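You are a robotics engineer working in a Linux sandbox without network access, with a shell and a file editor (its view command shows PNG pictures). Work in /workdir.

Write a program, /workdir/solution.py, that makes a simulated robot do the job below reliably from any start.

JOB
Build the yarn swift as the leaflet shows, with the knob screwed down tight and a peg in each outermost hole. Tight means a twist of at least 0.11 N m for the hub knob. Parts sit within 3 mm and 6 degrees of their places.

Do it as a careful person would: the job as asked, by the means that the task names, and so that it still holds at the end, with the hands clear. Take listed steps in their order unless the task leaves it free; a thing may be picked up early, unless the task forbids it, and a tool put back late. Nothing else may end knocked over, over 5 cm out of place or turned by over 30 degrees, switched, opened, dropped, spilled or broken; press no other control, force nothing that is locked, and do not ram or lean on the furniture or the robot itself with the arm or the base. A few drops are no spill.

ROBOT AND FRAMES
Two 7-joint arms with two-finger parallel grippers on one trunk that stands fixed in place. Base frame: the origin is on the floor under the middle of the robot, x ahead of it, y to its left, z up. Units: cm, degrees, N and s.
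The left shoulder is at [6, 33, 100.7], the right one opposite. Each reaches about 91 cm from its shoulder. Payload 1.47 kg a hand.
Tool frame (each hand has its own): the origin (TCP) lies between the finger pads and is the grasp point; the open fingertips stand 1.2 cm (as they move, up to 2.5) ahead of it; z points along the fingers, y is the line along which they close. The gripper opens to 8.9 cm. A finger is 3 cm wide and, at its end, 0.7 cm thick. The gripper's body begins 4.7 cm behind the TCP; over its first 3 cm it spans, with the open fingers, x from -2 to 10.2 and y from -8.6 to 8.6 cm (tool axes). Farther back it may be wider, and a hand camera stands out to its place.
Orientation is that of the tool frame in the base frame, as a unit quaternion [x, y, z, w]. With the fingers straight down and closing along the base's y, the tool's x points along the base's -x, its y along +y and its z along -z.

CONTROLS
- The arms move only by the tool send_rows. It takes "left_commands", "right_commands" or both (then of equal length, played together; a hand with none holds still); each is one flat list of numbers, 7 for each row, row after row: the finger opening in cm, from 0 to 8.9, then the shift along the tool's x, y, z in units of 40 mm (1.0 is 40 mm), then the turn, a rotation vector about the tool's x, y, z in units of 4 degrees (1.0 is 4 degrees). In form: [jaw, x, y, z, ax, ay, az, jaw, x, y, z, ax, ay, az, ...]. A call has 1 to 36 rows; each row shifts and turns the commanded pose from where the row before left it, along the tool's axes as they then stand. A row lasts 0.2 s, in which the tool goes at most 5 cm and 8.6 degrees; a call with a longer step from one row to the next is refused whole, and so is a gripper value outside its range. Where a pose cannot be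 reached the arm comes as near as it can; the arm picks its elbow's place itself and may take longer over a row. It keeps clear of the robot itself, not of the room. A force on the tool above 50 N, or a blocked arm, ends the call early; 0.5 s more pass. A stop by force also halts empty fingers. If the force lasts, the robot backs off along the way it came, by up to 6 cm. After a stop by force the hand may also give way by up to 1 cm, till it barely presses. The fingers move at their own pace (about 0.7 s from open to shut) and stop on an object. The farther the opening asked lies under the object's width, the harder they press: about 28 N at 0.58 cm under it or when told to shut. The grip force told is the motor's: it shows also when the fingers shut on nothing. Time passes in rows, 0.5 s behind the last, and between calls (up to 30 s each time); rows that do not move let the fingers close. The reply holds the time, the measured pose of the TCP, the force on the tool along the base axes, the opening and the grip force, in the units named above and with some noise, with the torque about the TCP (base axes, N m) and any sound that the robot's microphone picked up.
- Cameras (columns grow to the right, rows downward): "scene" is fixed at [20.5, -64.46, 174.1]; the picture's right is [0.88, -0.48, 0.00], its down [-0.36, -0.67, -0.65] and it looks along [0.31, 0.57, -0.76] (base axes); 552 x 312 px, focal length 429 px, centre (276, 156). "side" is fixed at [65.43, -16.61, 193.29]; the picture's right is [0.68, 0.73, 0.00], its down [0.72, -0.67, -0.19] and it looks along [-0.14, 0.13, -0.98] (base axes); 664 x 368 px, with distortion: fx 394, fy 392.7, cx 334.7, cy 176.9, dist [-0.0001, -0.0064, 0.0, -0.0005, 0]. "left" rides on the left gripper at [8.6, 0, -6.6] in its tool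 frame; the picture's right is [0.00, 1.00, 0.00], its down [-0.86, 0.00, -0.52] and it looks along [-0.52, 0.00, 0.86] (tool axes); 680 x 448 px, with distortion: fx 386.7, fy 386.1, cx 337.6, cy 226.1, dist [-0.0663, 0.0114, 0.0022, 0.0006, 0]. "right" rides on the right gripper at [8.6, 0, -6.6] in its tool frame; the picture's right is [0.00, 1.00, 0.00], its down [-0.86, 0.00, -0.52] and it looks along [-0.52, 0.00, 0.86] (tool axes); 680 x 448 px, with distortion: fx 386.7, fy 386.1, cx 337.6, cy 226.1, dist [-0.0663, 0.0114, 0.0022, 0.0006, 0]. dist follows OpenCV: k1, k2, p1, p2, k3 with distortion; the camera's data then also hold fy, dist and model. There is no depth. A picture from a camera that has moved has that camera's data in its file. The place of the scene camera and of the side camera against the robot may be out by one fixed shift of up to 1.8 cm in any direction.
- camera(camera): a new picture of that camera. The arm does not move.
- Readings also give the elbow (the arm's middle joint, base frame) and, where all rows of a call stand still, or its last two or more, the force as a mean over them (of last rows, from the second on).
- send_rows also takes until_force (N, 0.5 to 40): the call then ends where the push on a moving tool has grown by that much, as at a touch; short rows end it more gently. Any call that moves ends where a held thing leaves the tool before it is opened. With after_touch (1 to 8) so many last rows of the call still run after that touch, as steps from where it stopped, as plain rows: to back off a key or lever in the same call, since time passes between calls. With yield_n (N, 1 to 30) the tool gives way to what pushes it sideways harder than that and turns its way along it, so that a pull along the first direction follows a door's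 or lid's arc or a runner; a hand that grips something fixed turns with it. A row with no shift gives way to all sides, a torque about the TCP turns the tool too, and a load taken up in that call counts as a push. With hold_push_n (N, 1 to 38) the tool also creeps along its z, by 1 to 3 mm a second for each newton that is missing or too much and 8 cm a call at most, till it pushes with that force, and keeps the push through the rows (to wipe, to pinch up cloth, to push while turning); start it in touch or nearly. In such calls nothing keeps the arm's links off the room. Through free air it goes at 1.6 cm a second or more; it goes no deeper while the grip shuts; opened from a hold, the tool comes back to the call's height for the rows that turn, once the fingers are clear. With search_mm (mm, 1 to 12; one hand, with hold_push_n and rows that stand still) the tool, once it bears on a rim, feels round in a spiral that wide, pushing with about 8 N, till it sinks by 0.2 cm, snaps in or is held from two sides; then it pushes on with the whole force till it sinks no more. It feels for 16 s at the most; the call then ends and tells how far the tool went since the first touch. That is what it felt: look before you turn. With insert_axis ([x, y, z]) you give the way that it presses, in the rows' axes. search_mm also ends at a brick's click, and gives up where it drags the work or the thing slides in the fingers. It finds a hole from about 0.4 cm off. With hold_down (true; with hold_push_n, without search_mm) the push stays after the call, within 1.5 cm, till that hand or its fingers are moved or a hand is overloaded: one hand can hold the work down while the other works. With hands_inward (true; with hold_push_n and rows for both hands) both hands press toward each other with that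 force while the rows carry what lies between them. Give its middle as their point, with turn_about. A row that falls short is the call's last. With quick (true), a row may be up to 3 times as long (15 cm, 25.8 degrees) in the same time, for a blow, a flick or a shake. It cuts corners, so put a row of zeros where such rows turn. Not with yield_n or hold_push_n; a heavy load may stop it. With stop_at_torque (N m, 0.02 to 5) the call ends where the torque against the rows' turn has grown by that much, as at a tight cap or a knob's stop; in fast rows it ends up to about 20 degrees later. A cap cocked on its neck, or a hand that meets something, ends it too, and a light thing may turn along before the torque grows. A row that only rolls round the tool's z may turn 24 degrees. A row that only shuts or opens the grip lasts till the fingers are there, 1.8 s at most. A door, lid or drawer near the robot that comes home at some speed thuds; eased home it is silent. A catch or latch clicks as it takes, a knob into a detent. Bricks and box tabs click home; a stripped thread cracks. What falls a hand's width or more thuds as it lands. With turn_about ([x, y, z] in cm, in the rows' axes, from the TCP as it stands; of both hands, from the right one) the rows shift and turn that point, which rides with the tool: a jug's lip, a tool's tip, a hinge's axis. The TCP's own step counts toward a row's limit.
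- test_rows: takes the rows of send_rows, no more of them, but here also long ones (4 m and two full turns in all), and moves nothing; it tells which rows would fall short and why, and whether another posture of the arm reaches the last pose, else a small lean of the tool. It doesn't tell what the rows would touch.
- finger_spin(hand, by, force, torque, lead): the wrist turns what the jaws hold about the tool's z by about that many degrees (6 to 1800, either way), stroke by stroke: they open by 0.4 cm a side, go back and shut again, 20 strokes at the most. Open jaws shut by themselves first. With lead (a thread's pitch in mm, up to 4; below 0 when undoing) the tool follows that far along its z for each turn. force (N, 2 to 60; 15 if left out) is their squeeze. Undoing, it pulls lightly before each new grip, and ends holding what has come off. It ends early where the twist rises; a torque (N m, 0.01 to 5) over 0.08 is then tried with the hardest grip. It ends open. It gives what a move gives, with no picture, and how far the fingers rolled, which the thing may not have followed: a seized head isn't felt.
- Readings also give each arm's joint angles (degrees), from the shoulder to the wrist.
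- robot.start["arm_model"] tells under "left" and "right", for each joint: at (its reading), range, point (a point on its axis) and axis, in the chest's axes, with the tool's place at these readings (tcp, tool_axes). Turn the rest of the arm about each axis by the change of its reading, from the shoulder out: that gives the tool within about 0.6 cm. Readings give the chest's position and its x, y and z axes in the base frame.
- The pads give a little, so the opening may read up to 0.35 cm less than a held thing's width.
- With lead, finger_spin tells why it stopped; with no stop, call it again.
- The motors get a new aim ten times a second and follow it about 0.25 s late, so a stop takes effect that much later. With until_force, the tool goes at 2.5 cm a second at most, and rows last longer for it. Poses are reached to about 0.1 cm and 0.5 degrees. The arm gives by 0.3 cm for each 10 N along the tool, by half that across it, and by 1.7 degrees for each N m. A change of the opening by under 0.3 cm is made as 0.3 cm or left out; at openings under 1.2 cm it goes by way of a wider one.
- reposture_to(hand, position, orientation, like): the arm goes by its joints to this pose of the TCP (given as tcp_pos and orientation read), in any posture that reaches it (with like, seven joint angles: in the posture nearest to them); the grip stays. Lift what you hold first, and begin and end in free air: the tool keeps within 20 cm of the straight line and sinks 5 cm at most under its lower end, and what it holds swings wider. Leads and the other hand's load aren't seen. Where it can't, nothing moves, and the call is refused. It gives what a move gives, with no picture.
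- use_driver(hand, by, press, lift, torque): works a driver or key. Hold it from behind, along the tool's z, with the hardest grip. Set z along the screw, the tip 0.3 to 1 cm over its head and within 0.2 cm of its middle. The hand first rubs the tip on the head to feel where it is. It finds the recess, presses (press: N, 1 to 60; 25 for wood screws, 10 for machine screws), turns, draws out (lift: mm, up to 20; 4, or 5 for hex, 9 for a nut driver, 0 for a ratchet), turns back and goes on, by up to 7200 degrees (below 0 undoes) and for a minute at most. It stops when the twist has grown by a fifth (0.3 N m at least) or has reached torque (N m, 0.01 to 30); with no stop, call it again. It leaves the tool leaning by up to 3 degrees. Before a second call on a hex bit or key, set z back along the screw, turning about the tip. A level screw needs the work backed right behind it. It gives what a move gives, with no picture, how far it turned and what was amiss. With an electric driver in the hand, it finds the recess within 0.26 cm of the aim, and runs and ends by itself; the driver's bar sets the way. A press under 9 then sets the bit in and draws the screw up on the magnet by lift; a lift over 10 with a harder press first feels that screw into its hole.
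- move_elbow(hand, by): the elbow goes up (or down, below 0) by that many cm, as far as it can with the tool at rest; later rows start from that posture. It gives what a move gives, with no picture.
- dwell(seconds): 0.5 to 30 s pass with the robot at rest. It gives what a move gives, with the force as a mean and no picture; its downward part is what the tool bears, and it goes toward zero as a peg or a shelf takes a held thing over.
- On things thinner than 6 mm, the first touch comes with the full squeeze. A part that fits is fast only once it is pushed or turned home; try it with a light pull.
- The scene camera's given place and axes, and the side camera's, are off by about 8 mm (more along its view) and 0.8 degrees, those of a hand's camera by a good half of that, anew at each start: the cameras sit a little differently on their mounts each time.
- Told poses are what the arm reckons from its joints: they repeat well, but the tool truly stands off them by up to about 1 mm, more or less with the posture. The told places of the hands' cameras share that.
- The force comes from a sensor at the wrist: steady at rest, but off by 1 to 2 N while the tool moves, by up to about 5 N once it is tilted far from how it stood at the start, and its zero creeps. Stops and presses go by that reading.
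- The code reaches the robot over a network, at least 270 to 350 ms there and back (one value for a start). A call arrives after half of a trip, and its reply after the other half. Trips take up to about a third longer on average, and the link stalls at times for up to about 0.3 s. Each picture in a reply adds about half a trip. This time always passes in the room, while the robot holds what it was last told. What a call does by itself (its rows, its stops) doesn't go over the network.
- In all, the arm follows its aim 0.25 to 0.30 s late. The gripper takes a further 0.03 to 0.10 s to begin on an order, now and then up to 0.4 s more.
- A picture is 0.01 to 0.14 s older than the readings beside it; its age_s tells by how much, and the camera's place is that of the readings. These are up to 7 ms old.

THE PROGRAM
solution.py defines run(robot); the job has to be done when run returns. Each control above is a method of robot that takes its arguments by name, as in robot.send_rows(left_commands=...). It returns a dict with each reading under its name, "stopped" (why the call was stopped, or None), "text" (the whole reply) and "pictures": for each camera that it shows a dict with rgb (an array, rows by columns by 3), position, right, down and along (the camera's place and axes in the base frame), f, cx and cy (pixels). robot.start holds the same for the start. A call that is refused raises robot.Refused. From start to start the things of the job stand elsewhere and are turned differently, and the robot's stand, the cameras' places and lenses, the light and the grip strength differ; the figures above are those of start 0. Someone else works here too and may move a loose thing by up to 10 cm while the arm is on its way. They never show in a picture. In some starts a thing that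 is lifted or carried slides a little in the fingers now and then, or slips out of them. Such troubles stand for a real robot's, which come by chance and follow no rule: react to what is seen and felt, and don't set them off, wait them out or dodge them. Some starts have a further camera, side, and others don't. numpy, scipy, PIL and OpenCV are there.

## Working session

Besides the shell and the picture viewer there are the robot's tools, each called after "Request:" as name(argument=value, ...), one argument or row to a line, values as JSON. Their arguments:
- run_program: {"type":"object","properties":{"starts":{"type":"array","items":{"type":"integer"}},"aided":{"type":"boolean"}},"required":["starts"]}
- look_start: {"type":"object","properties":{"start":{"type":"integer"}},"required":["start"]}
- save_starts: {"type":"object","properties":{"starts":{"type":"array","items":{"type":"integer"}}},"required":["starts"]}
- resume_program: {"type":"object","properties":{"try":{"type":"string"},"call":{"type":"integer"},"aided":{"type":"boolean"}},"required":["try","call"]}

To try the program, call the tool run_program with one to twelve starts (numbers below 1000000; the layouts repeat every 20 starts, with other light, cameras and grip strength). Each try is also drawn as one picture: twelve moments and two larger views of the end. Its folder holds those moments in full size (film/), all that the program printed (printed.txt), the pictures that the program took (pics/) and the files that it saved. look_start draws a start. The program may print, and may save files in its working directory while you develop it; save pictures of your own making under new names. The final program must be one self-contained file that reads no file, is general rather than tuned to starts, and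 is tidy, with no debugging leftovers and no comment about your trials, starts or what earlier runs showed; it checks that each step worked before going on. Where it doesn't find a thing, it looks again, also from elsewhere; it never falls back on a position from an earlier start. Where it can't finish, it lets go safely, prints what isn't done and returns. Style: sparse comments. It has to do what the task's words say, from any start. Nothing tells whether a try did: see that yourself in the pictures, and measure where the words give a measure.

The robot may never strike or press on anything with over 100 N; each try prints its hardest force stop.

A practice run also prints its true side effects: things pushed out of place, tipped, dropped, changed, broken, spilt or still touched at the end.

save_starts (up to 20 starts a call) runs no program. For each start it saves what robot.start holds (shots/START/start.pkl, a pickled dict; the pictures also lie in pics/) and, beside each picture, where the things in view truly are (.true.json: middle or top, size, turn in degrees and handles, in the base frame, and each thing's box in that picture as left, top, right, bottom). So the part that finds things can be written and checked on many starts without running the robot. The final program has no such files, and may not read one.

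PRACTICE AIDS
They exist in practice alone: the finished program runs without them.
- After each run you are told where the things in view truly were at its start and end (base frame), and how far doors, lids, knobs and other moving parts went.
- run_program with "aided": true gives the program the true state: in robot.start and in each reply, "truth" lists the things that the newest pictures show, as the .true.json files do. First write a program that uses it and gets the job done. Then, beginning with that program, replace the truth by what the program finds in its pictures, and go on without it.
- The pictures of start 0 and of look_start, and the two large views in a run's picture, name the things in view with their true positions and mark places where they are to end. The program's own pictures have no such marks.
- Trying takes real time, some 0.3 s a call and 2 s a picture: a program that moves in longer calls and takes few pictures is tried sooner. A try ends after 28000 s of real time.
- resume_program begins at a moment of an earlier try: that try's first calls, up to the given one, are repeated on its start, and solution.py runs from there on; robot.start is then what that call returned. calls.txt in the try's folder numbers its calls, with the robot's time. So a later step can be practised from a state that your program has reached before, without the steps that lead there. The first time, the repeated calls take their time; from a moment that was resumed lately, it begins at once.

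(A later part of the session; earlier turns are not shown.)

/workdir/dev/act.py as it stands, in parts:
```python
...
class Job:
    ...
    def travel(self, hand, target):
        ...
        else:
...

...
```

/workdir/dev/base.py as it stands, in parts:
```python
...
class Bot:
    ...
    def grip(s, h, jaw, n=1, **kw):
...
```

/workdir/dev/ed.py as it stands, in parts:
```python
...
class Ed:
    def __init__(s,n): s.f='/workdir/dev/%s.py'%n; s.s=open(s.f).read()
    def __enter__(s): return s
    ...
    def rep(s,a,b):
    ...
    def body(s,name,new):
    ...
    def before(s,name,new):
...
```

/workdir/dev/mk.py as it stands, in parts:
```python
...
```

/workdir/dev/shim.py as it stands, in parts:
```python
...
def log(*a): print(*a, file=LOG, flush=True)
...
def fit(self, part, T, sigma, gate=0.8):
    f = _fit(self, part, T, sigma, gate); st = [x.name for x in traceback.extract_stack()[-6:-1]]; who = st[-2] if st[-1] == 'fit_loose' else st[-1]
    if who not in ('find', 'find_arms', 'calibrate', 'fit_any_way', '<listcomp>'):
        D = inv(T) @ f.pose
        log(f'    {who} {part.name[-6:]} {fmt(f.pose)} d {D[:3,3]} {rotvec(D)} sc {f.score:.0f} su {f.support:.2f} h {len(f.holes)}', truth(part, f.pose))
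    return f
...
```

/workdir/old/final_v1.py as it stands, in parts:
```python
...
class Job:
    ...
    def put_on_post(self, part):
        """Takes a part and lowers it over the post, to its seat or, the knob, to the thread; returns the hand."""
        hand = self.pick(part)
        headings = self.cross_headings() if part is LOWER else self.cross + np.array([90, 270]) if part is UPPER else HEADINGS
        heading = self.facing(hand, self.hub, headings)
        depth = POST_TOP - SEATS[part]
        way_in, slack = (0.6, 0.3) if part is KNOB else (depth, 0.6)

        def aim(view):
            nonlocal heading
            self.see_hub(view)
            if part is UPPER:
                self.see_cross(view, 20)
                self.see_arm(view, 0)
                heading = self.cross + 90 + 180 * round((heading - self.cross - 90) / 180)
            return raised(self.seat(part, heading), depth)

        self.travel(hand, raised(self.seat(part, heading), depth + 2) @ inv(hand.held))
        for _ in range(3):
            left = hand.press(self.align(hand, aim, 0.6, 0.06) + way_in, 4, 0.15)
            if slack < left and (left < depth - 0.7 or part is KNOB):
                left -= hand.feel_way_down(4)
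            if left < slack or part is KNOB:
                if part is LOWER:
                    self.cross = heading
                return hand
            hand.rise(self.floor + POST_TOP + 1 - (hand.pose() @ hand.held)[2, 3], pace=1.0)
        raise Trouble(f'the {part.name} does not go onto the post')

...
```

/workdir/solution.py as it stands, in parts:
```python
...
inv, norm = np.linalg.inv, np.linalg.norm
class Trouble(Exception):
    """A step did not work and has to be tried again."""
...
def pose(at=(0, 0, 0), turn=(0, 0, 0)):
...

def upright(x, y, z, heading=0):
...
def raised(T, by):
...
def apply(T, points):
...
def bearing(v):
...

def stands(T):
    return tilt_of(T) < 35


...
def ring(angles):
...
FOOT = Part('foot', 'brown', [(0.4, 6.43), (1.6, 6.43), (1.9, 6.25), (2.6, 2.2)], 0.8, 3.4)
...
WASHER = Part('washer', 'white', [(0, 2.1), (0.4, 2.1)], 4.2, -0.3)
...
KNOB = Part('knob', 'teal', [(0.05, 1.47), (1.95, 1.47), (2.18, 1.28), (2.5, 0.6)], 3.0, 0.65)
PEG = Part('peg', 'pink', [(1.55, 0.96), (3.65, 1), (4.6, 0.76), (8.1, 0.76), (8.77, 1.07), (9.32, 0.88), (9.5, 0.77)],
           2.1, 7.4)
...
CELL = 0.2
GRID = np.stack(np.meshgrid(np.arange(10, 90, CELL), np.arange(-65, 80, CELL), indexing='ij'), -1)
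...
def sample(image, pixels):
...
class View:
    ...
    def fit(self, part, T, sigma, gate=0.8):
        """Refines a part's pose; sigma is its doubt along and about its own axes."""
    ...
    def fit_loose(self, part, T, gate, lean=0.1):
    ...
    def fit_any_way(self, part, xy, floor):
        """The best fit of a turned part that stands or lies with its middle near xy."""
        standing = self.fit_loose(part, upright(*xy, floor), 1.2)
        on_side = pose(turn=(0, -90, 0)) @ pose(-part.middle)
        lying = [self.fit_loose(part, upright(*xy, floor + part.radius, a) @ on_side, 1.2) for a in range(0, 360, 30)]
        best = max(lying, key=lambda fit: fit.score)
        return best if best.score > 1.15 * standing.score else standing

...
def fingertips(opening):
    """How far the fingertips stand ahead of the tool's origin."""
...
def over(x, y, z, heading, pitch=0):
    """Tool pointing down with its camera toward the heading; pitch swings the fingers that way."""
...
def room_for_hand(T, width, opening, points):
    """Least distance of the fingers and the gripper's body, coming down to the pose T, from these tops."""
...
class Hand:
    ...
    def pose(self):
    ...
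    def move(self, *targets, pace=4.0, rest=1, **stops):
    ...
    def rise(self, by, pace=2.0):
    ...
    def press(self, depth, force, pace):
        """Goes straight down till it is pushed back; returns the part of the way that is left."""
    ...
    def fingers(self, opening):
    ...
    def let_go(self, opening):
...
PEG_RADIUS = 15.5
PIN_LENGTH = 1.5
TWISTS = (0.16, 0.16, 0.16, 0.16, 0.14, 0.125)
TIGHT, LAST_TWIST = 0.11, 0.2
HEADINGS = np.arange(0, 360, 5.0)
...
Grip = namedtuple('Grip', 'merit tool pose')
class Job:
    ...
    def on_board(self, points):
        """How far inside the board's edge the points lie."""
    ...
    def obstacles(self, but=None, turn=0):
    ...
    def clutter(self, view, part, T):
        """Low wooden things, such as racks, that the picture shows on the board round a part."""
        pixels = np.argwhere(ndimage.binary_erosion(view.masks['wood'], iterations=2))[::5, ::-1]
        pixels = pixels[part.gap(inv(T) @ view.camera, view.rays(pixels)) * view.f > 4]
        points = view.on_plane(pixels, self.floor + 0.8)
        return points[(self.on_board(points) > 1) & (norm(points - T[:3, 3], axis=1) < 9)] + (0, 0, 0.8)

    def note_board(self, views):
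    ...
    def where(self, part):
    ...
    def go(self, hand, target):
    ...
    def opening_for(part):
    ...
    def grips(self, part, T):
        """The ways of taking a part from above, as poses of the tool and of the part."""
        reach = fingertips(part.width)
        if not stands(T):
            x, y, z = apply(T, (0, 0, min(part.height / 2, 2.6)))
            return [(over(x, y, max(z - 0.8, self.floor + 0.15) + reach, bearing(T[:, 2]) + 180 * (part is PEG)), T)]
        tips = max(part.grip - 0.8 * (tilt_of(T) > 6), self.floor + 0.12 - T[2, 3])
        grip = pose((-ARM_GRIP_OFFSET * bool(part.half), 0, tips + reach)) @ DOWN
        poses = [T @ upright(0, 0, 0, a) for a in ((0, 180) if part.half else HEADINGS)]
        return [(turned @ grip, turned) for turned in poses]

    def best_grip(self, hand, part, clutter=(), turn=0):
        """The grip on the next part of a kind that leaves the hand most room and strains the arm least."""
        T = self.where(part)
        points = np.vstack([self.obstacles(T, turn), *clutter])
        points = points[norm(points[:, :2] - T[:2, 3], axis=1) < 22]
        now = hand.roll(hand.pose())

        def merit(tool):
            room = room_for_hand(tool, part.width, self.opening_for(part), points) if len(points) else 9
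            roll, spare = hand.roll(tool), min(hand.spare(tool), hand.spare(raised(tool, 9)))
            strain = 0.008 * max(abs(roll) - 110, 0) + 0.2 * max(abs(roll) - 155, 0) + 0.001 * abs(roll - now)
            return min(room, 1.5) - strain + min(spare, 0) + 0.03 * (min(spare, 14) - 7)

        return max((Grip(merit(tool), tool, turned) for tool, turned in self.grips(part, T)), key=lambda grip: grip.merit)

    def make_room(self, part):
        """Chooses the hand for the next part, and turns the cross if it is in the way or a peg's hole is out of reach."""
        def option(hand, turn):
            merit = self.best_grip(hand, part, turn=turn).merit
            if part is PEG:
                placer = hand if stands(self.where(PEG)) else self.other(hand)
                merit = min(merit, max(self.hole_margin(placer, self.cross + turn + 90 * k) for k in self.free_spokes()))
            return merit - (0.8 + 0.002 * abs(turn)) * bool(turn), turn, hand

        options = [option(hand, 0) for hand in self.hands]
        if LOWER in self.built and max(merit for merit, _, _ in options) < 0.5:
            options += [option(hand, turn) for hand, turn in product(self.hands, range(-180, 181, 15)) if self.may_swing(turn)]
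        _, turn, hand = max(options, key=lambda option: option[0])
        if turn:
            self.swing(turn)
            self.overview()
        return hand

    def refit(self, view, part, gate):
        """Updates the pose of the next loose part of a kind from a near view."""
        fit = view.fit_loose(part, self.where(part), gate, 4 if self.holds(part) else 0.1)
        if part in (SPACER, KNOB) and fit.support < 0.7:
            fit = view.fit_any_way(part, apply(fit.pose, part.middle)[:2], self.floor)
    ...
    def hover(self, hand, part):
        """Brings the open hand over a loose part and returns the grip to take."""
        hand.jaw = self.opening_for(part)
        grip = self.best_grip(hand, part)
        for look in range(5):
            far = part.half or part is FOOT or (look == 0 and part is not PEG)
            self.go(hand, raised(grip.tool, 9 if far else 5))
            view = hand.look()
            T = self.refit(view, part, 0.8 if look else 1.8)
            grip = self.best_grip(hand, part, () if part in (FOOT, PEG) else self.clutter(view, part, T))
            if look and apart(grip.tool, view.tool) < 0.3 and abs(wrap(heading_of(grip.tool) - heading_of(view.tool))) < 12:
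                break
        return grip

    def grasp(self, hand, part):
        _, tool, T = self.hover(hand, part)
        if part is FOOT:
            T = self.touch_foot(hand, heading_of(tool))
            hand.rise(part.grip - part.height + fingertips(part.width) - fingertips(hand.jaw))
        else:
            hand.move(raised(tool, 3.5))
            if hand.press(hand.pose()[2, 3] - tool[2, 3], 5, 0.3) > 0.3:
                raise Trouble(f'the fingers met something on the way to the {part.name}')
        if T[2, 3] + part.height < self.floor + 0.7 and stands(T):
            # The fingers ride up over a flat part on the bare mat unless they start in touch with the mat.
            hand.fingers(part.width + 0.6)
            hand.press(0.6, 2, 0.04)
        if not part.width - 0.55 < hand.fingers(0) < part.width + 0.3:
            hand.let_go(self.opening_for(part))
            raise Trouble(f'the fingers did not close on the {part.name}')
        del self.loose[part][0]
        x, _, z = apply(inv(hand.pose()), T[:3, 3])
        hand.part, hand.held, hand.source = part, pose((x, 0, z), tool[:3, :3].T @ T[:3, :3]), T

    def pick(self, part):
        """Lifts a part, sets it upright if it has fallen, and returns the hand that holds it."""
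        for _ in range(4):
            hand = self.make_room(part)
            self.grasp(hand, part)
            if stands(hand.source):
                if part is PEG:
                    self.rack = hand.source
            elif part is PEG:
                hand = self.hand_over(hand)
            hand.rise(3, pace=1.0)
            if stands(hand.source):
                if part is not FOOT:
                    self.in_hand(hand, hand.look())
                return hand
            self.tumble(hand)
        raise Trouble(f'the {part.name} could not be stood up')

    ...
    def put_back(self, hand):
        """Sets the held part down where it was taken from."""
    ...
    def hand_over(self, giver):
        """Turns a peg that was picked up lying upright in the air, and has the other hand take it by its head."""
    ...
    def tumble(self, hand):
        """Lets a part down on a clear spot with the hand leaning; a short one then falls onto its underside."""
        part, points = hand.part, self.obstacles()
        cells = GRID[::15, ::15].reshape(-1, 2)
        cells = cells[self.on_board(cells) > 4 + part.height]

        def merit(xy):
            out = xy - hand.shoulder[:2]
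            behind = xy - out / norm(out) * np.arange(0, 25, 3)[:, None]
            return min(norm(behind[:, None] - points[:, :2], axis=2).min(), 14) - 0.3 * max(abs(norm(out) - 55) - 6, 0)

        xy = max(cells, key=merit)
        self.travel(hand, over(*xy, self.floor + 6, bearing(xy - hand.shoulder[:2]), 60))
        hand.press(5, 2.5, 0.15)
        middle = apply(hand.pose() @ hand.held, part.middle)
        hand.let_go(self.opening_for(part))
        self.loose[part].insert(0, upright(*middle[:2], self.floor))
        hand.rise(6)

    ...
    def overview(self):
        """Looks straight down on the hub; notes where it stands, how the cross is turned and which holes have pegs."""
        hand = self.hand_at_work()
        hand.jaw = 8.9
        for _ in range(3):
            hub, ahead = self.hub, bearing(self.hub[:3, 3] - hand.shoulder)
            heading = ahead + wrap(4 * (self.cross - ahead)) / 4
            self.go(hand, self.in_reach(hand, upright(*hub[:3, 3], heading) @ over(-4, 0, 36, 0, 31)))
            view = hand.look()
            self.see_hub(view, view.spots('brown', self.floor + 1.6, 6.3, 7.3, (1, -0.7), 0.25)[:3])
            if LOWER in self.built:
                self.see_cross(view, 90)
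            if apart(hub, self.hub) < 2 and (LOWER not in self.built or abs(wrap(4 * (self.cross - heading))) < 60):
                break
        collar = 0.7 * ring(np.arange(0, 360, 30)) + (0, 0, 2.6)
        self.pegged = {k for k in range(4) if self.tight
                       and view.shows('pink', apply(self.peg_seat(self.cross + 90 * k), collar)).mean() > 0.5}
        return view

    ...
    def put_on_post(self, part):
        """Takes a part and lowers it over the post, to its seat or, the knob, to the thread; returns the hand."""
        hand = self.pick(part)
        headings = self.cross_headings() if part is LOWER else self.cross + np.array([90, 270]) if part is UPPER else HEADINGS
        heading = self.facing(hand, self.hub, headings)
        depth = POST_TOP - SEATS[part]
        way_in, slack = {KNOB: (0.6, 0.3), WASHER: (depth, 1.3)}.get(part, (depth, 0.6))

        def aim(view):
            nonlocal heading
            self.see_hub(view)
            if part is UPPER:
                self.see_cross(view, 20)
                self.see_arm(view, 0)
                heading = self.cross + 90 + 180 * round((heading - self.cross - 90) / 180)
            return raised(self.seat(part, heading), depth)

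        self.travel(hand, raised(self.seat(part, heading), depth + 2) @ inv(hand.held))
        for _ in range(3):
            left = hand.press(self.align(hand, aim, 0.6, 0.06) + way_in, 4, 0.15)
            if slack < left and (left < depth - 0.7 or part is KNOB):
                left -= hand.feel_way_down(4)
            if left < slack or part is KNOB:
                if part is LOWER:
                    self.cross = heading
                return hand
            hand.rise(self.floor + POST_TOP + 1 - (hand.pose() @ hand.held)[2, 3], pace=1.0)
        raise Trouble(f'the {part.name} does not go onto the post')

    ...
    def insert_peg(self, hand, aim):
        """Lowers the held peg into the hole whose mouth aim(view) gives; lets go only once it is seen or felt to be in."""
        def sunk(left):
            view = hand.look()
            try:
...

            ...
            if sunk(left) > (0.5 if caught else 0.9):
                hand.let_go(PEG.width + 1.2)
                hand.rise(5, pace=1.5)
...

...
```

View /workdir/v/a.jpg

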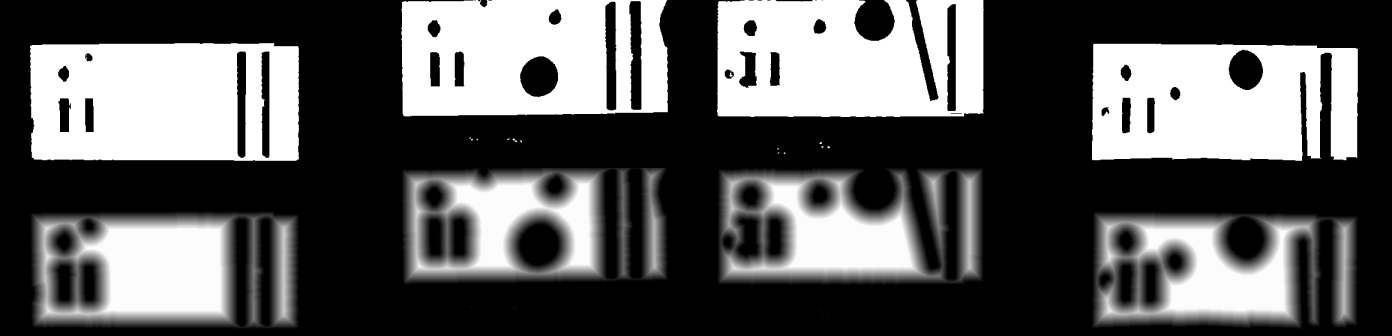

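```bash
cd /workdir && cat > /tmp/e4.py <<'EOF'
import sys; sys.path.insert(0,'/workdir/dev')
from ed import Ed
with Ed('see') as e:
    e.rep('''def stands(T):''','''def lying(x, y, z, heading):
    return upright(x, y, z, heading) @ pose(turn=(0, -90, 0))


def stands(T):''')
    e.rep('''        on_side = pose(turn=(0, -90, 0)) @ pose(-part.middle)
        lying = [self.fit_loose(part, upright(*xy, floor + part.radius, a) @ on_side, 1.2) for a in range(0, 360, 30)]
        best = max(lying, key=lambda fit: fit.score)
''','''        seeds = [lying(*xy, floor + part.radius, a) @ pose(-part.middle) for a in range(0, 360, 30)]
        best = max((self.fit_loose(part, T, 1.2) for T in seeds), key=lambda fit: fit.score)
''')
with Ed('act') as e:
    e.rep("PIN_LENGTH = 1.5\n","PIN_LENGTH = 1.5\nCOLLAR = 2.6\n")
    e.rep("+ (0, 0, 2.6)\n","+ (0, 0, COLLAR)\n")
    e.rep('''        return points[(self.on_board(points) > 1) & (norm(points - T[:3, 3], axis=1) < 9)] + (0, 0, 0.8)
''','''        local = apply(inv(T), points) - part.middle
        near = (norm(local, axis=1) < 9) & (norm(local[:, :2], axis=1) > 0.9)
        return points[near & (self.on_board(points) > 1)] + (0, 0, 0.8)

    def bare_spots(self):
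        """Places all over the board, and a function that tells how far bare mat was seen round given points."""
        cells = GRID[::15, ::15].reshape(-1, 2)
        room = CELL * ndimage.distance_transform_edt(ndimage.binary_closing(self.mat_seen, iterations=2))
        return cells[self.on_board(cells) > 4], lambda points: sample(room, (points[:, :2] - GRID[0, 0])[:, ::-1] / CELL).min()
''')
    e.rep('''            x, y, z = apply(T, (0, 0, min(part.height / 2, 2.6)))
            return [(over(x, y, max(z - 0.8, self.floor + 0.15) + reach, bearing(T[:, 2]) + 180 * (part is PEG)), T)]
''','''            spots = apply(T, [(0, 0, h) for h in ((COLLAR, 1.0, 4.2, 7.8, 9.4) if part is PEG else (part.height / 2,))])
            heading = bearing(T[:, 2]) + 180 * (part is PEG)
            return [(over(x, y, max(z - 0.8, self.floor + 0.15) + reach, heading), T) for x, y, z in spots]
''')
    e.body('best_grip','''
    def comfort(self, hand, part, tool, points):
        """How much room the open hand has among these points at a pose, less the strain on the arm."""
        room = room_for_hand(tool, part.width, self.opening_for(part), points) if len(points) else 9
        roll, spare = hand.roll(tool), min(hand.spare(tool), hand.spare(raised(tool, 9)))
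        strain = 0.008 * max(abs(roll) - 110, 0) + 0.2 * max(abs(roll) - 155, 0) + 0.001 * abs(roll - hand.roll(hand.pose()))
        return min(room, 1.5) - strain + min(spare, 0) + 0.03 * (min(spare, 14) - 7)

    def best_grip(self, hand, part, clutter=(), turn=0):
        """The most comfortable grip on the next part of a kind; a lying peg is best taken by its collar."""
        T = self.where(part)
        points = np.vstack([self.obstacles(T, turn), *clutter])
        points = points[norm(points[:, :2] - T[:2, 3], axis=1) < 22]

        def merit(tool):
            off_collar = abs((inv(T) @ tool)[2, 3] - COLLAR) if part is PEG and not stands(T) else 0
            return self.comfort(hand, part, tool, points) - 0.15 * off_collar

        return max((Grip(merit(tool), tool, turned) for tool, turned in self.grips(part, T)), key=lambda grip: grip.merit)
''')
    e.rep("() if part in (FOOT, PEG) else self.clutter(view, part, T))","() if part in (FOOT, PEG) and stands(T) else self.clutter(view, part, T))")
    e.rep('''                raise Trouble(f'the fingers met something on the way to the {part.name}')
''','''                if part is PEG and not stands(T):
                    self.shove(hand, T)
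                raise Trouble(f'the fingers met something on the way to the {part.name}')
''')
    e.rep('''            elif part is PEG:
                hand = self.hand_over(hand)
''','''            elif part is PEG and inv(hand.held)[2, 3] < PEG.height / 2:
                hand = self.hand_over(hand)
''')
    e.rep('''                return hand
            self.tumble(hand)
''','''                return hand
            if part is PEG:
                self.lay_clear(hand)
            else:
                self.tumble(hand)
''')
    e.before('hand_over','''
    def shove(self, hand, T):
        """Pushes a lying peg lengthwise with the shut fingers, so that one end comes clear of what it lies against."""
        middle, points = apply(T, (0, 0, PEG.height / 2))[:2], self.obstacles(T)
        ways = [[over(*middle + s * ring(a)[:2], self.floor + 0.2 + fingertips(0), a + flip) for s in (-7, 0)]
                for a, flip in product(bearing(T[:, 2]) + np.array([0, 180]), (0, 180))]
        start, end = max(ways, key=lambda way: min(self.comfort(hand, PEG, tool, points) for tool in way))
        hand.rise(4)
        hand.fingers(0)
        self.go(hand, raised(start, 3))
        hand.press(3, 2.5, 0.15)
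        hand.rise(0.2)
        hand.move(pose((end - start)[:3, 3]) @ hand.pose(), pace=0.4, until_force=5)

    def lay_clear(self, hand):
        """Moves a lying peg that could only be taken by its head to a spot where its collar is free."""
        points, (cells, bare) = self.obstacles(), self.bare_spots()

        def merit(place):
            tools = place @ inv(hand.held), self.grips(PEG, place)[0][0]
            return min(bare(apply(place, PEG.cloud)) - 2, *(self.comfort(hand, PEG, tool, points) for tool in tools))

        near = cells[norm(cells - hand.source[:2, 3], axis=1) < 30]
        hand.source = max((lying(*xy, self.floor + PEG.radius, a) for xy, a in product(near, HEADINGS[::6])), key=merit)
        self.put_back(hand)
''')
    e.rep('''        part, points = hand.part, self.obstacles()
        cells = GRID[::15, ::15].reshape(-1, 2)
        cells = cells[self.on_board(cells) > 4 + part.height]

        def merit(xy):
            out = xy - hand.shoulder[:2]
            behind = xy - out / norm(out) * np.arange(0, 25, 3)[:, None]
            return min(norm(behind[:, None] - points[:, :2], axis=2).min(), 14) - 0.3 * max(abs(norm(out) - 55) - 6, 0)
''','''        part, points, (cells, bare) = hand.part, self.obstacles(), self.bare_spots()

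        def merit(xy):
            out = xy - hand.shoulder[:2]
            line = xy + out / norm(out) * np.r_[np.linspace(part.height, 0, 5), -3:-25:-3][:, None]
            room = min(norm(line[:, None] - points[:, :2], axis=2).min(), 3 * bare(line[:5]), 14)
            return room - 0.3 * max(abs(norm(out) - 55) - 6, 0)
''')
    e.rep('''        way_in, slack = {KNOB: (0.6, 0.3), WASHER: (depth, 1.3)}.get(part, (depth, 0.6))
''','''        way_in, slack = (0.6, 0.3) if part is KNOB else (depth, 0.6)
''')
    e.rep('''            if slack < left and (left''','''            if part is WASHER:
                # The fingertips reach below it and come to rest on the spacer first.
                slack = 1 + np.clip(fingertips(part.width) - hand.held[2, 3], 0.3, 1.3)
            if slack < left and (left''')
    e.rep("hand.let_go(PEG.width + 1.2)","hand.let_go(PEG.width + 2.4)")
EOF
python /tmp/e4.py && python dev/mk.py final && diff old/final_v5.py solution.py | grep -c '^[<>]'; wc -l solution.py; cp old/final_v5.py solution.py; ls runs | tail -60 | tr '\n' ' '; ls dev; cat dev/x*.py 2>/dev/null | head -60
```

```text
109
1375 solution.py
032_start56 032_start58 033_start48 034_start48 035_start50 035_start51 035_start52 035_start53 035_start54 035_start55 035_start57 035_start59 035_start60 035_start61 035_start62 035_start63 036_start53 037_start104 037_start105 037_start106 037_start107 037_start108 037_start109 037_start110 037_start111 037_start112 038_start112 039_start113 039_start114 039_start115 039_start116 039_start117 039_start118 039_start119 039_start120 039_start121 040_start64 040_start65 040_start66 040_start67 040_start68 040_start69 040_start70 040_start71 040_start72 040_start73 040_start74 040_start75 041_start76 041_start77 041_start78 041_start79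 041_start80 041_start81 041_start82 041_start83 041_start84 041_start85 041_start86 041_start87 act.py
base.py
ed.py
fp.py
joints.py
lg.sh
mk.py
off.py
offf.py
pegs.py
prog.py
see.py
sheet.py
shim.py
sum.sh
v1.py
vis0.py
vs.py
x_jam.py
x_sweep.py
x_twist.py

def tr():
    return [(x['centre'], x['tilt']) for x in SPY.seen or [] if 'foot' in x['name']] + [(x['centre'][2], x['tilt']) for x in SPY.seen or [] if 'peg' in x['name']]
def build(self):
    hand = self.hands[1]; k = 2; heading = -10.9
    def aim(view):
        m = upright(*apply(self.see_arm(view, k), (PEG_RADIUS, 0, UPPER.height)), heading)
        who = traceback.extract_stack()[-2].name
        if who == 'sunk':
            p = view.tool @ hand.held
            log('EXP   depth %.2f pin %.2f mouth %.2f' % (m[2, 3] - p[2, 3], p[2, 3], m[2, 3]), 'off', (p - m)[:2, 3], 'F', hand.read('force'), 'tilt %.1f' % tilt_of(p)); OFF[:] = 0
        if who == 'align': m = m @ pose(OFF)
        return m
    def out():
        for i in range(30):
            hand.rise(0.3, pace=0.4)
            if i % 2 == 0: continue
            view = hand.look(); self.in_hand(hand, view); m, p = aim(view), view.tool @ hand.held
            if m[2, 3] - p[2, 3] < -0.2: return
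            if m[2, 3] > 82.95:
                log('EXP   caught on the way out', m[2, 3], p[2, 3], hand.read('force')); hand.press(p[2, 3] - 80.9, 2.5, 0.08)
    _let = Hand.let_go; _rise = Hand.rise
    out()
    OFF = np.zeros(3)
    for i, (r, a) in enumerate(product((0.12, 0.17, 0.24), (0, 90, 180, 270, 45, 225))):
        OFF[:] = r * ring(np.array([a]))[0]
        log('EXP case', i, r, a)
        Hand.rise = lambda s, by, pace=2.0: None if by == 5 else _rise(s, by, pace)
        self.insert_peg(hand, aim)
        Hand.rise = _rise
        self.robot.dwell(seconds=0.5)
        view = hand.look(); log('EXP   let go', tr())
        self.see_hub(view)
        seat = upright(*apply(self.see_arm(view, k), (PEG_RADIUS, 0, UPPER.height - PIN_LENGTH)), heading)
        T = over(*seat[:3, 3] + (0, 0, 9.95), heading)
        hand.move(T, pace=0.5); hand.fingers(0)
        hand.part = PEG; hand.held = pose((0, 0, 9.95)) @ DOWN @ pose(turn=(0, 0, 0))
        hand.held = inv(T) @ seat
        self.in_hand(hand, hand.look())
        out()
Job.build = build
import numpy as np
def run(robot):
    L = open('log.txt', 'w')
    h = 'right' if robot.start['right_tcp_pos'][2] < 95 else 'left'
    def truth():
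        t = robot.camera(camera=h)['truth']
        k = [x for x in t if 'knob' in x['name']]; f = [x for x in t if 'foot' in x['name']]
        return (k[0]['yaw'], f[0]['yaw'], k[0]['centre'][2]) if k and f else None
    def rows(r, **k):
        s = robot.send_rows(**{h + '_commands': r}, **k)
        if 'heard' in s['text']: print('SOUND', [l for l in s['text'].splitlines() if 'heard' in l], file=L)
        return s
    def say(tag, s, look=False):
        print(tag, s[h + '_wrist_torque'], s[h + '_force'], 'j7', s[h + '_joint angles'][6], s[h + '_opening'], truth() if look else '', s['stopped'] or '', file=L, flush=True)
    say('open', robot.dwell(seconds=0.5), True)
    say('shut', rows([0] * 7), True)
    for i in range(20):
        say('loosen', rows([0, 0, 0, 0, 0, 0, -0.25] * 3), i % 4 == 3)
    for i in range(34):
```

```bash
cd /workdir && cat > /tmp/e5.py <<'EOF'
import sys; sys.path.insert(0,'/workdir/dev')
from ed import Ed
with Ed('act') as e:
    e.rep('''        hand.move(pose((end - start)[:3, 3]) @ hand.pose(), pace=0.4, until_force=5)
''','''        with suppress(Trouble):
            hand.move(pose((end - start)[:3, 3]) @ hand.pose(), pace=0.4, until_force=5)
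        hand.rise(4)
''')
EOF
python /tmp/e5.py
cat > dev/x_askew.py <<'EOF'

# experiment: parts held askew, and the last peg laid down by the racks
import random
RND = random.Random(); EXP = dict(washer=1, lean=3, lay=1, centre=None)
_grasp = Job.grasp
def grasp(self, hand, part):
    if part is PEG and EXP['centre'] is None and len(self.loose[PEG]) == 4: EXP['centre'] = np.mean([T[:3, 3] for T in self.loose[PEG]], axis=0)
    _grasp(self, hand, part)
    turn = None
    if part is WASHER and EXP['washer']:
        EXP['washer'] = 0; turn = (0, RND.choice([-1, 1]) * RND.uniform(7, 12), 0); pivot = 0.2; up = 0.12
    elif part is PEG and stands(hand.source) and hand.source[2, 3] < 80 and EXP['lean'] > 0:
        EXP['lean'] -= 1; a = RND.choice([0, 180, 0, 180, 45, 135, 225, 315, 90, 270]); turn = RND.uniform(12, 20) * ring(a); pivot = 8.77; up = 0.3
    if turn is not None:
        log('EXP askew', part.name, np.round(turn))
        P = hand.held @ pose((0, 0, pivot)); keep = hand.part, hand.held
        hand.part = None; hand.fingers(part.width + 1.6)
        hand.move(raised(hand.pose() @ P @ pose(turn=turn) @ inv(P), up), pace=1)
        hand.fingers(0); hand.part, hand.held = keep
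Job.grasp = grasp
_pick = Job.pick
def pick(self, part):
    hand = _pick(self, part)
    if part is PEG and len(self.pegged) == 3 and EXP['lay'] > 0 and EXP['centre'] is not None:
        EXP['lay'] -= 1
        dx, dy, a = RND.uniform(1, 6), RND.choice([-1.3, 1.3, 1.0, -1.0]), RND.uniform(-4, 4)
        log('EXP lay', np.round([dx, dy, a], 1), 'racks at', EXP['centre'])
        T = over(0, 0, 0, a, 66); pin = (T @ hand.held)[:3, 3]
        T[:3, 3] = EXP['centre'] + (dx, dy, 2.5) - pin
        self.travel(hand, T); hand.press(2.3, 2, 0.15); hand.let_go(3.9); hand.rise(6)
        raise Trouble('EXP laid down')
    return hand
Job.pick = pick
for _n in ('shove', 'lay_clear', 'hand_over', 'tumble', 'rack_peg'):
    def _w(self, *a, _f=getattr(Job, _n), _n=_n):
        log('EXP call', _n); return _f(self, *a)
    setattr(Job, _n, _w)
EOF
sed -i "s/if who not in ('find', 'find_arms', 'calibrate', 'fit_any_way', '<listcomp>'):/if who not in ('find', 'find_arms', 'calibrate', 'fit_any_way', '<listcomp>', '<genexpr>'):/" dev/shim.py
python dev/mk.py extra=dev/x_askew.py; df -h /workdir | tail -1
```

```text
/dev/vda        252G  9.8G   72G  13% /
```

Request:
run_program(
  starts=[0,1,3,6,9,12],
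  aided=true,
)

```text
start 0: the program ran to its end; ended at 1498 s after 631 calls; force stops 0; side effects: none; picture: runs/043_start0/film.png
truly, at the start (base frame, cm): swift foot middle [57.8, 19.4, 79.5], turned -76.0 degrees; hub spacer middle [63.2, -34.9, 76.4], turned -149.0 degrees; slip washer middle [47.0, -27.0, 76.3], turned 90.0 degrees; swift arm middle [57.0, 31.0, 76.2], turned -180.0 degrees; swift arm middle [57.0, 39.0, 76.2], turned -180.0 degrees; skein peg middle [56.5, -19.0, 80.1], turned 90.0 degrees; skein peg middle [64.5, -19.0, 80.1], turned 90.0 degrees; skein peg middle [56.5, -27.0, 80.1], turned 90.0 degrees; skein peg middle [64.5, -27.0, 80.1], turned 90.0 degrees; hub knob middle [42.0, -19.0, 76.5], turned 88.0 degrees; swift project board middle [56.5, 6.0, 75.4], turned -90.0 degrees
truly, at the end (base frame, cm): swift foot middle [48.1, 2.0, 79.5], turned -100.0 degrees; hub spacer middle [48.1, 2.1, 79.0], turned -114.0 degrees; slip washer middle [48.1, 2.0, 80.3], turned 54.0 degrees; swift arm middle [48.1, 2.0, 81.4], turned 82.0 degrees; swift arm middle [48.1, 2.0, 81.4], turned -6.0 degrees; skein peg middle [46.1, -13.4, 85.5], turned 55.0 degrees; skein peg middle [32.7, 3.6, 85.5], turned -45.0 degrees; skein peg middle [63.6, 0.4, 85.5], turned 11.0 degrees; skein peg middle [50.9, -21.0, 76.3], turned 89.0 degrees; hub knob middle [48.1, 2.0, 83.7], turned 109.0 degrees
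Trying to put in peg 3: the peg is not where it was
Trying to put in peg 4: EXP laid down
Trying to put in peg 4: the fingers met something on the way to the peg
Trying to put in peg 4: the peg is not where it was
Trying to put in peg 4: the peg is not where it was
Trying to put in peg 4: the peg is not where it was
Trying to put in peg 4: the peg is not where it was
Trying to put in peg 4: the peg is not where it was
Not done: put in peg 4
calls 631 clock 1498 real 1721

start 1: the program ran to its end; ended at 1324 s after 572 calls; force stops 0; side effects: none; picture: runs/043_start1/film.png
truly, at the start (base frame, cm): swift foot middle [40.1, 9.8, 79.5], turned -134.0 degrees; hub spacer middle [43.8, -20.9, 76.4], turned 132.0 degrees; slip washer middle [35.9, -13.0, 76.3], turned 90.0 degrees; swift arm middle [43.7, 42.0, 76.2], turned -1.0 degrees; swift arm middle [45.8, 53.0, 76.2], turned -180.0 degrees; skein peg middle [45.3, -5.0, 80.1], turned 90.0 degrees; skein peg middle [53.3, -5.0, 80.1], turned 90.0 degrees; skein peg middle [45.4, -13.0, 80.1], turned 90.0 degrees; skein peg middle [53.4, -13.0, 80.1], turned 90.0 degrees; hub knob middle [49.4, 30.9, 76.5], turned -163.0 degrees; swift project board middle [45.3, 20.0, 75.4], turned -90.0 degrees
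truly, at the end (base frame, cm): swift foot middle [37.0, 14.1, 79.5], turned -138.0 degrees; hub spacer middle [37.0, 14.1, 79.0], turned -178.0 degrees; slip washer middle [36.9, 14.1, 80.3], turned 142.0 degrees; swift arm middle [37.0, 14.2, 81.4], turned -20.0 degrees; swift arm middle [37.0, 14.2, 81.4], turned -108.0 degrees; skein peg middle [51.7, 9.0, 85.5], turned 100.0 degrees; skein peg middle [41.9, 28.9, 85.5], turned 133.0 degrees; skein peg middle [22.5, 19.4, 85.5], turned 174.0 degrees; skein peg middle [50.0, -10.3, 76.3], turned -88.0 degrees; hub knob middle [37.0, 14.1, 83.7], turned 164.0 degrees
Trying to put on the spacer: the spacer is not where it was
Trying to put in peg 4: EXP laid down
Trying to put in peg 4: the fingers met something on the way to the peg
Trying to put in peg 4: the fingers met something on the way to the peg
Trying to put in peg 4: the fingers met something on the way to the peg
Trying to put in peg 4: the fingers met something on the way to the peg
Trying to put in peg 4: the fingers met something on the way to the peg
Trying to put in peg 4: the fingers met something on the way to the peg
Not done: put in peg 4
calls 572 clock 1324 real 1574

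start 3: the program ran to its end; ended at 1226 s after 535 calls; force stops 0; side effects: none; picture: runs/043_start3/film.png
truly, at the start (base frame, cm): swift foot middle [47.7, 14.0, 79.5], turned 9.0 degrees; hub spacer middle [28.3, 19.2, 76.4], turned 84.0 degrees; slip washer middle [31.9, -20.4, 76.3], turned 91.0 degrees; swift arm middle [41.2, 37.8, 76.2], turned -179.0 degrees; swift arm middle [41.1, 45.8, 76.2], turned -179.0 degrees; skein peg middle [41.3, -12.2, 80.1], turned 91.0 degrees; skein peg middle [49.3, -12.1, 80.1], turned 91.0 degrees; skein peg middle [41.4, -20.2, 80.1], turned 91.0 degrees; skein peg middle [49.4, -20.1, 80.1], turned 91.0 degrees; hub knob middle [23.3, -4.3, 76.5], turned 74.0 degrees; swift project board middle [41.0, 12.8, 75.4], turned -89.0 degrees; yarn swift leaflet middle [74.8, 5.8, 87.3], turned -92.0 degrees
truly, at the end (base frame, cm): swift foot middle [33.2, 7.2, 79.5], turned -2.0 degrees; hub spacer middle [33.2, 7.2, 79.0], turned 72.0 degrees; slip washer middle [33.3, 7.2, 80.3], turned 135.0 degrees; swift arm middle [33.3, 7.2, 81.4], turned 168.0 degrees; swift arm middle [33.3, 7.2, 81.4], turned -101.0 degrees; skein peg middle [48.4, 4.0, 85.5], turned 114.0 degrees; skein peg middle [36.2, 22.5, 85.5], turned -149.0 degrees; skein peg middle [18.2, 10.5, 85.5], turned -177.0 degrees; skein peg middle [30.5, -8.0, 85.5], turned 25.0 degrees; hub knob middle [33.2, 7.2, 83.7], turned 93.0 degrees
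Trying to put in peg 3: the right hand fell short of its pose (out of reach)
Trying to put in peg 4: EXP laid down
Trying to put in peg 4: the fingers met something on the way to the peg
Trying to put in peg 4: the peg is not where it was
Trying to put in peg 4: the peg is not where it was
The yarn swift is built.
calls 535 clock 1226 real 1550

start 6: the program ran to its end; ended at 908 s after 371 calls; force stops 0; side effects: none; picture: runs/043_start6/film.png
truly, at the start (base frame, cm): swift foot middle [52.4, -4.9, 79.5], turned -87.0 degrees; hub spacer middle [50.5, -37.4, 76.4], turned -102.0 degrees; slip washer middle [41.6, -32.3, 76.3], turned 90.0 degrees; swift arm middle [51.7, 25.7, 76.2], turned 180.0 degrees; swift arm middle [51.7, 33.7, 76.2], turned 180.0 degrees; skein peg middle [51.1, -24.3, 80.1], turned 90.0 degrees; skein peg middle [59.1, -24.3, 80.1], turned 90.0 degrees; skein peg middle [51.1, -32.3, 80.1], turned 90.0 degrees; skein peg middle [59.1, -32.3, 80.1], turned 90.0 degrees; hub knob middle [38.8, 9.5, 76.5], turned -130.0 degrees; swift project board middle [51.1, 0.7, 75.4], turned -90.0 degrees
truly, at the end (base frame, cm): swift foot middle [47.3, -1.9, 79.5], turned -82.0 degrees; hub spacer middle [47.2, -1.9, 79.0], turned -57.0 degrees; slip washer middle [47.2, -1.9, 80.3], turned -164.0 degrees; swift arm middle [47.3, -1.9, 81.4], turned 125.0 degrees; swift arm middle [47.3, -1.9, 81.4], turned 36.0 degrees; skein peg middle [34.8, -11.0, 85.5], turned -19.0 degrees; skein peg middle [56.2, -14.6, 85.5], turned 77.0 degrees; skein peg middle [59.9, 7.3, 85.5], turned -5.0 degrees; skein peg middle [38.4, 10.9, 85.5], turned 67.0 degrees; hub knob middle [47.3, -1.9, 83.7], turned -144.0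 degrees
Trying to put in peg 4: EXP laid down
The yarn swift is built.
calls 371 clock 908 real 1287

start 9: the program ran to its end; ended at 1107 s after 475 calls; force stops 0; side effects: none; picture: runs/043_start9/film.png
truly, at the start (base frame, cm): swift foot middle [42.7, 26.8, 79.5], turned 126.0 degrees; hub spacer middle [33.4, 11.4, 76.4], turned -72.0 degrees; slip washer middle [32.0, -17.0, 76.3], turned 90.0 degrees; swift arm middle [42.0, 41.0, 76.2], turned -180.0 degrees; swift arm middle [42.0, 49.0, 76.2], turned -180.0 degrees; skein peg middle [41.5, -9.0, 80.1], turned 90.0 degrees; skein peg middle [49.5, -9.0, 80.1], turned 90.0 degrees; skein peg middle [41.5, -17.0, 80.1], turned 90.0 degrees; skein peg middle [49.5, -17.0, 80.1], turned 90.0 degrees; hub knob middle [55.4, -19.0, 76.5], turned -84.0 degrees; swift project board middle [41.5, 16.0, 75.4], turned -90.0 degrees
truly, at the end (base frame, cm): swift foot middle [45.3, 10.8, 79.5], turned 105.0 degrees; hub spacer middle [45.3, 10.8, 79.0], turned -84.0 degrees; slip washer middle [45.3, 10.8, 80.3], turned 149.0 degrees; swift arm middle [45.2, 10.8, 81.4], turned 122.0 degrees; swift arm middle [45.2, 10.8, 81.4], turned 34.0 degrees; skein peg middle [32.4, 2.2, 85.5], turned -11.0 degrees; skein peg middle [36.9, 23.9, 85.5], turned 98.0 degrees; skein peg middle [58.1, 19.5, 85.5], turned 112.0 degrees; skein peg middle [53.5, -2.3, 85.5], turned 48.0 degrees; hub knob middle [45.3, 10.8, 83.7], turned -51.0 degrees
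Trying to put on the arm with the notch up: the fingers did not close on the arm with the notch up
Trying to put in peg 4: EXP laid down
Trying to put in peg 4: the fingers met something on the way to the peg
Trying to put in peg 4: the peg is not where it was
The yarn swift is built.
calls 475 clock 1107 real 1410

start 12: the program ran to its end; ended at 1254 s after 555 calls; force stops 0; side effects: none; picture: runs/043_start12/film.png
truly, at the start (base frame, cm): swift foot middle [55.1, 7.3, 79.5], turned 105.0 degrees; hub spacer middle [42.0, -8.8, 76.4], turned 45.0 degrees; slip washer middle [46.8, -37.8, 76.3], turned 90.0 degrees; swift arm middle [57.2, 20.2, 76.2], turned 180.0 degrees; swift arm middle [57.2, 28.2, 76.2], turned 180.0 degrees; skein peg middle [56.4, -29.8, 80.1], turned 90.0 degrees; skein peg middle [64.4, -29.9, 80.1], turned 90.0 degrees; skein peg middle [56.3, -37.8, 80.1], turned 90.0 degrees; skein peg middle [64.3, -37.9, 80.1], turned 90.0 degrees; hub knob middle [38.4, -31.3, 76.5], turned 63.0 degrees; swift project board middle [56.5, -4.8, 75.4], turned -90.0 degrees
truly, at the end (base frame, cm): swift foot middle [47.8, 3.6, 79.5], turned 98.0 degrees; hub spacer middle [47.7, 3.5, 79.0], turned 51.0 degrees; slip washer middle [47.8, 3.6, 80.3], turned -137.0 degrees; swift arm middle [47.8, 3.5, 81.4], turned -160.0 degrees; swift arm middle [47.8, 3.5, 81.4], turned 109.0 degrees; skein peg middle [62.4, 8.9, 85.5], turned 168.0 degrees; skein peg middle [52.9, -11.1, 85.5], turned 75.0 degrees; skein peg middle [33.3, -1.8, 85.5], turned -14.0 degrees; skein peg middle [42.8, 18.2, 85.5], turned 52.0 degrees; hub knob middle [47.8, 3.6, 83.7], turned 104.0 degrees
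Trying to put on the spacer: the spacer is not where it was
Trying to put in peg 3: the right hand cannot reach so far
Trying to put in peg 4: EXP laid down
Trying to put in peg 4: the fingers met something on the way to the peg
Trying to put in peg 4: the fingers met something on the way to the peg
The yarn swift is built.
calls 555 clock 1254 real 1618
```

```bash
cd /workdir && cp old/final_v5.py solution.py
for s in 0 1 3 6 9 12; do echo "== $s"; grep -E "EXP|!!!|SWING|^=== step [6-9]" runs/043_start$s/log.txt | cut -c1-100 | sed 's/Trying to put in //; s/EXP //' | tr '\n' ';'; echo; done
```

```text
== 0
askew washer [ 0. 12.  0.];!!! ODD STOP stopped in row 16 (right hand): the torque grew by the amount asked; the commanded pose;=== step 6 put in peg 1 at call 200;askew peg [18.  0.  0.];=== step 7 put in peg 2 at call 226;    SWING 15;askew peg [-13.   0.   0.];=== step 8 put in peg 3 at call 254;    SWING 30;!!! peg 3: the peg is not where it was;askew peg [12. 12.  0.];=== step 9 put in peg 4 at call 309;    SWING -75;lay [ 1.4  1.3 -1.1] racks at [ 60.14 -23.13  75.31];!!! peg 4: laid down;call shove;!!! peg 4: the fingers met something on the way to the peg;    SWING -30;call hand_over;!!! peg 4: the peg is not where it was;call hand_over;!!! peg 4: the peg is not where it was;call hand_over;!!! peg 4: the peg is not where it was;call hand_over;!!! peg 4: the peg is not where it was;call hand_over;!!! peg 4: the peg is not where it was;!!! Not done: put in peg 4;!!! calls 631 clock 1498 real 1721;
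== 1
!!! Trying to put on the spacer: the spacer is not where it was;askew washer [  0. -10.   0.];!!! ODD STOP stopped in row 3 (left hand): the torque grew by the amount asked; the commanded pose i;=== step 6 put in peg 1 at call 233;askew peg [-17.   0.   0.];=== step 7 put in peg 2 at call 268;askew peg [-14.   0.   0.];=== step 8 put in peg 3 at call 299;askew peg [17.  0.  0.];=== step 9 put in peg 4 at call 323;    SWING 75;lay [ 4.9  1.3 -1.4] racks at [49.45 -8.68 75.56];!!! peg 4: laid down;call shove;!!! peg 4: the fingers met something on the way to the peg;call shove;!!! peg 4: the fingers met something on the way to the peg;call shove;!!! peg 4: the fingers met something on the way to the peg;call shove;!!! peg 4: the fingers met something on the way to the peg;call shove;!!! peg 4: the fingers met something on the way to the peg;call shove;!!! peg 4: the fingers met something on the way to the peg;!!! Not done: put in peg 4;!!! calls 572 clock 1324 real 1574;
== 3
askew washer [ 0. 12.  0.];!!! ODD STOP stopped in row 8 (left hand): the torque grew by the amount asked; the commanded pose i;=== step 6 put in peg 1 at call 197;askew peg [-14.  14.   0.];=== step 7 put in peg 2 at call 226;askew peg [18.  0.  0.];=== step 8 put in peg 3 at call 248;askew peg [-16.   0.   0.];!!! peg 3: the right hand fell short of its pose (out of reach);call rack_peg;=== step 9 put in peg 4 at call 323;    SWING 75;lay [ 1.9 -1.   0.1] racks at [ 45.38 -16.53  75.56];!!! peg 4: laid down;call shove;!!! peg 4: the fingers met something on the way to the peg;call hand_over;!!! peg 4: the peg is not where it was;call hand_over;!!! peg 4: the peg is not where it was;call hand_over;!!! The yarn swift is built.;!!! calls 535 clock 1226 real 1550;
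== 6
askew washer [ 0. 10.  0.];!!! ODD STOP stopped in row 5 (right hand): the torque grew by the amount asked; the commanded pose ;=== step 6 put in peg 1 at call 197;askew peg [-9. -9.  0.];=== step 7 put in peg 2 at call 221;askew peg [-14. -14.   0.];=== step 8 put in peg 3 at call 243;askew peg [ 0. 16.  0.];=== step 9 put in peg 4 at call 267;    SWING -45;lay [ 1.7 -1.3  0.1] racks at [ 54.83 -28.18  75.1 ];!!! peg 4: laid down;call lay_clear;call hand_over;!!! The yarn swift is built.;!!! calls 371 clock 908 real 1287;
== 9
askew washer [  0. -11.   0.];!!! Trying to put on the arm with the notch up: the fingers did not close on the arm with the notch ;!!! ODD STOP stopped in row 8 (right hand): the torque grew by the amount asked; the commanded pose ;=== step 6 put in peg 1 at call 237;askew peg [-19.   0.   0.];=== step 7 put in peg 2 at call 263;askew peg [18.  0.  0.];=== step 8 put in peg 3 at call 291;askew peg [-12. -12.   0.];=== step 9 put in peg 4 at call 320;    SWING -30;lay [ 4.4 -1.   2.1] racks at [ 45.41 -12.72  75.42];!!! peg 4: laid down;call shove;!!! peg 4: the fingers met something on the way to the peg;!!! peg 4: the peg is not where it was;call hand_over;!!! The yarn swift is built.;!!! calls 475 clock 1107 real 1410;
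== 12
!!! Trying to put on the spacer: the spacer is not where it was;askew washer [  0. -12.   0.];!!! ODD STOP stopped in row 13 (right hand): the torque grew by the amount asked; the commanded pose;=== step 6 put in peg 1 at call 230;askew peg [ -0. -18.   0.];=== step 7 put in peg 2 at call 254;askew peg [16.  0.  0.];=== step 8 put in peg 3 at call 280;    SWING 30;askew peg [-13.  13.   0.];!!! peg 3: the right hand cannot reach so far;call rack_peg;    SWING 75;=== step 9 put in peg 4 at call 380;    SWING -60;lay [2.7 1.3 1.2] racks at [ 60.3  -33.83  75.47];!!! peg 4: laid down;call shove;!!! peg 4: the fingers met something on the way to the peg;call shove;!!! peg 4: the fingers met something on the way to the peg;call hand_over;!!! The yarn swift is built.;!!! calls 555 clock 1254 real 1618;
```

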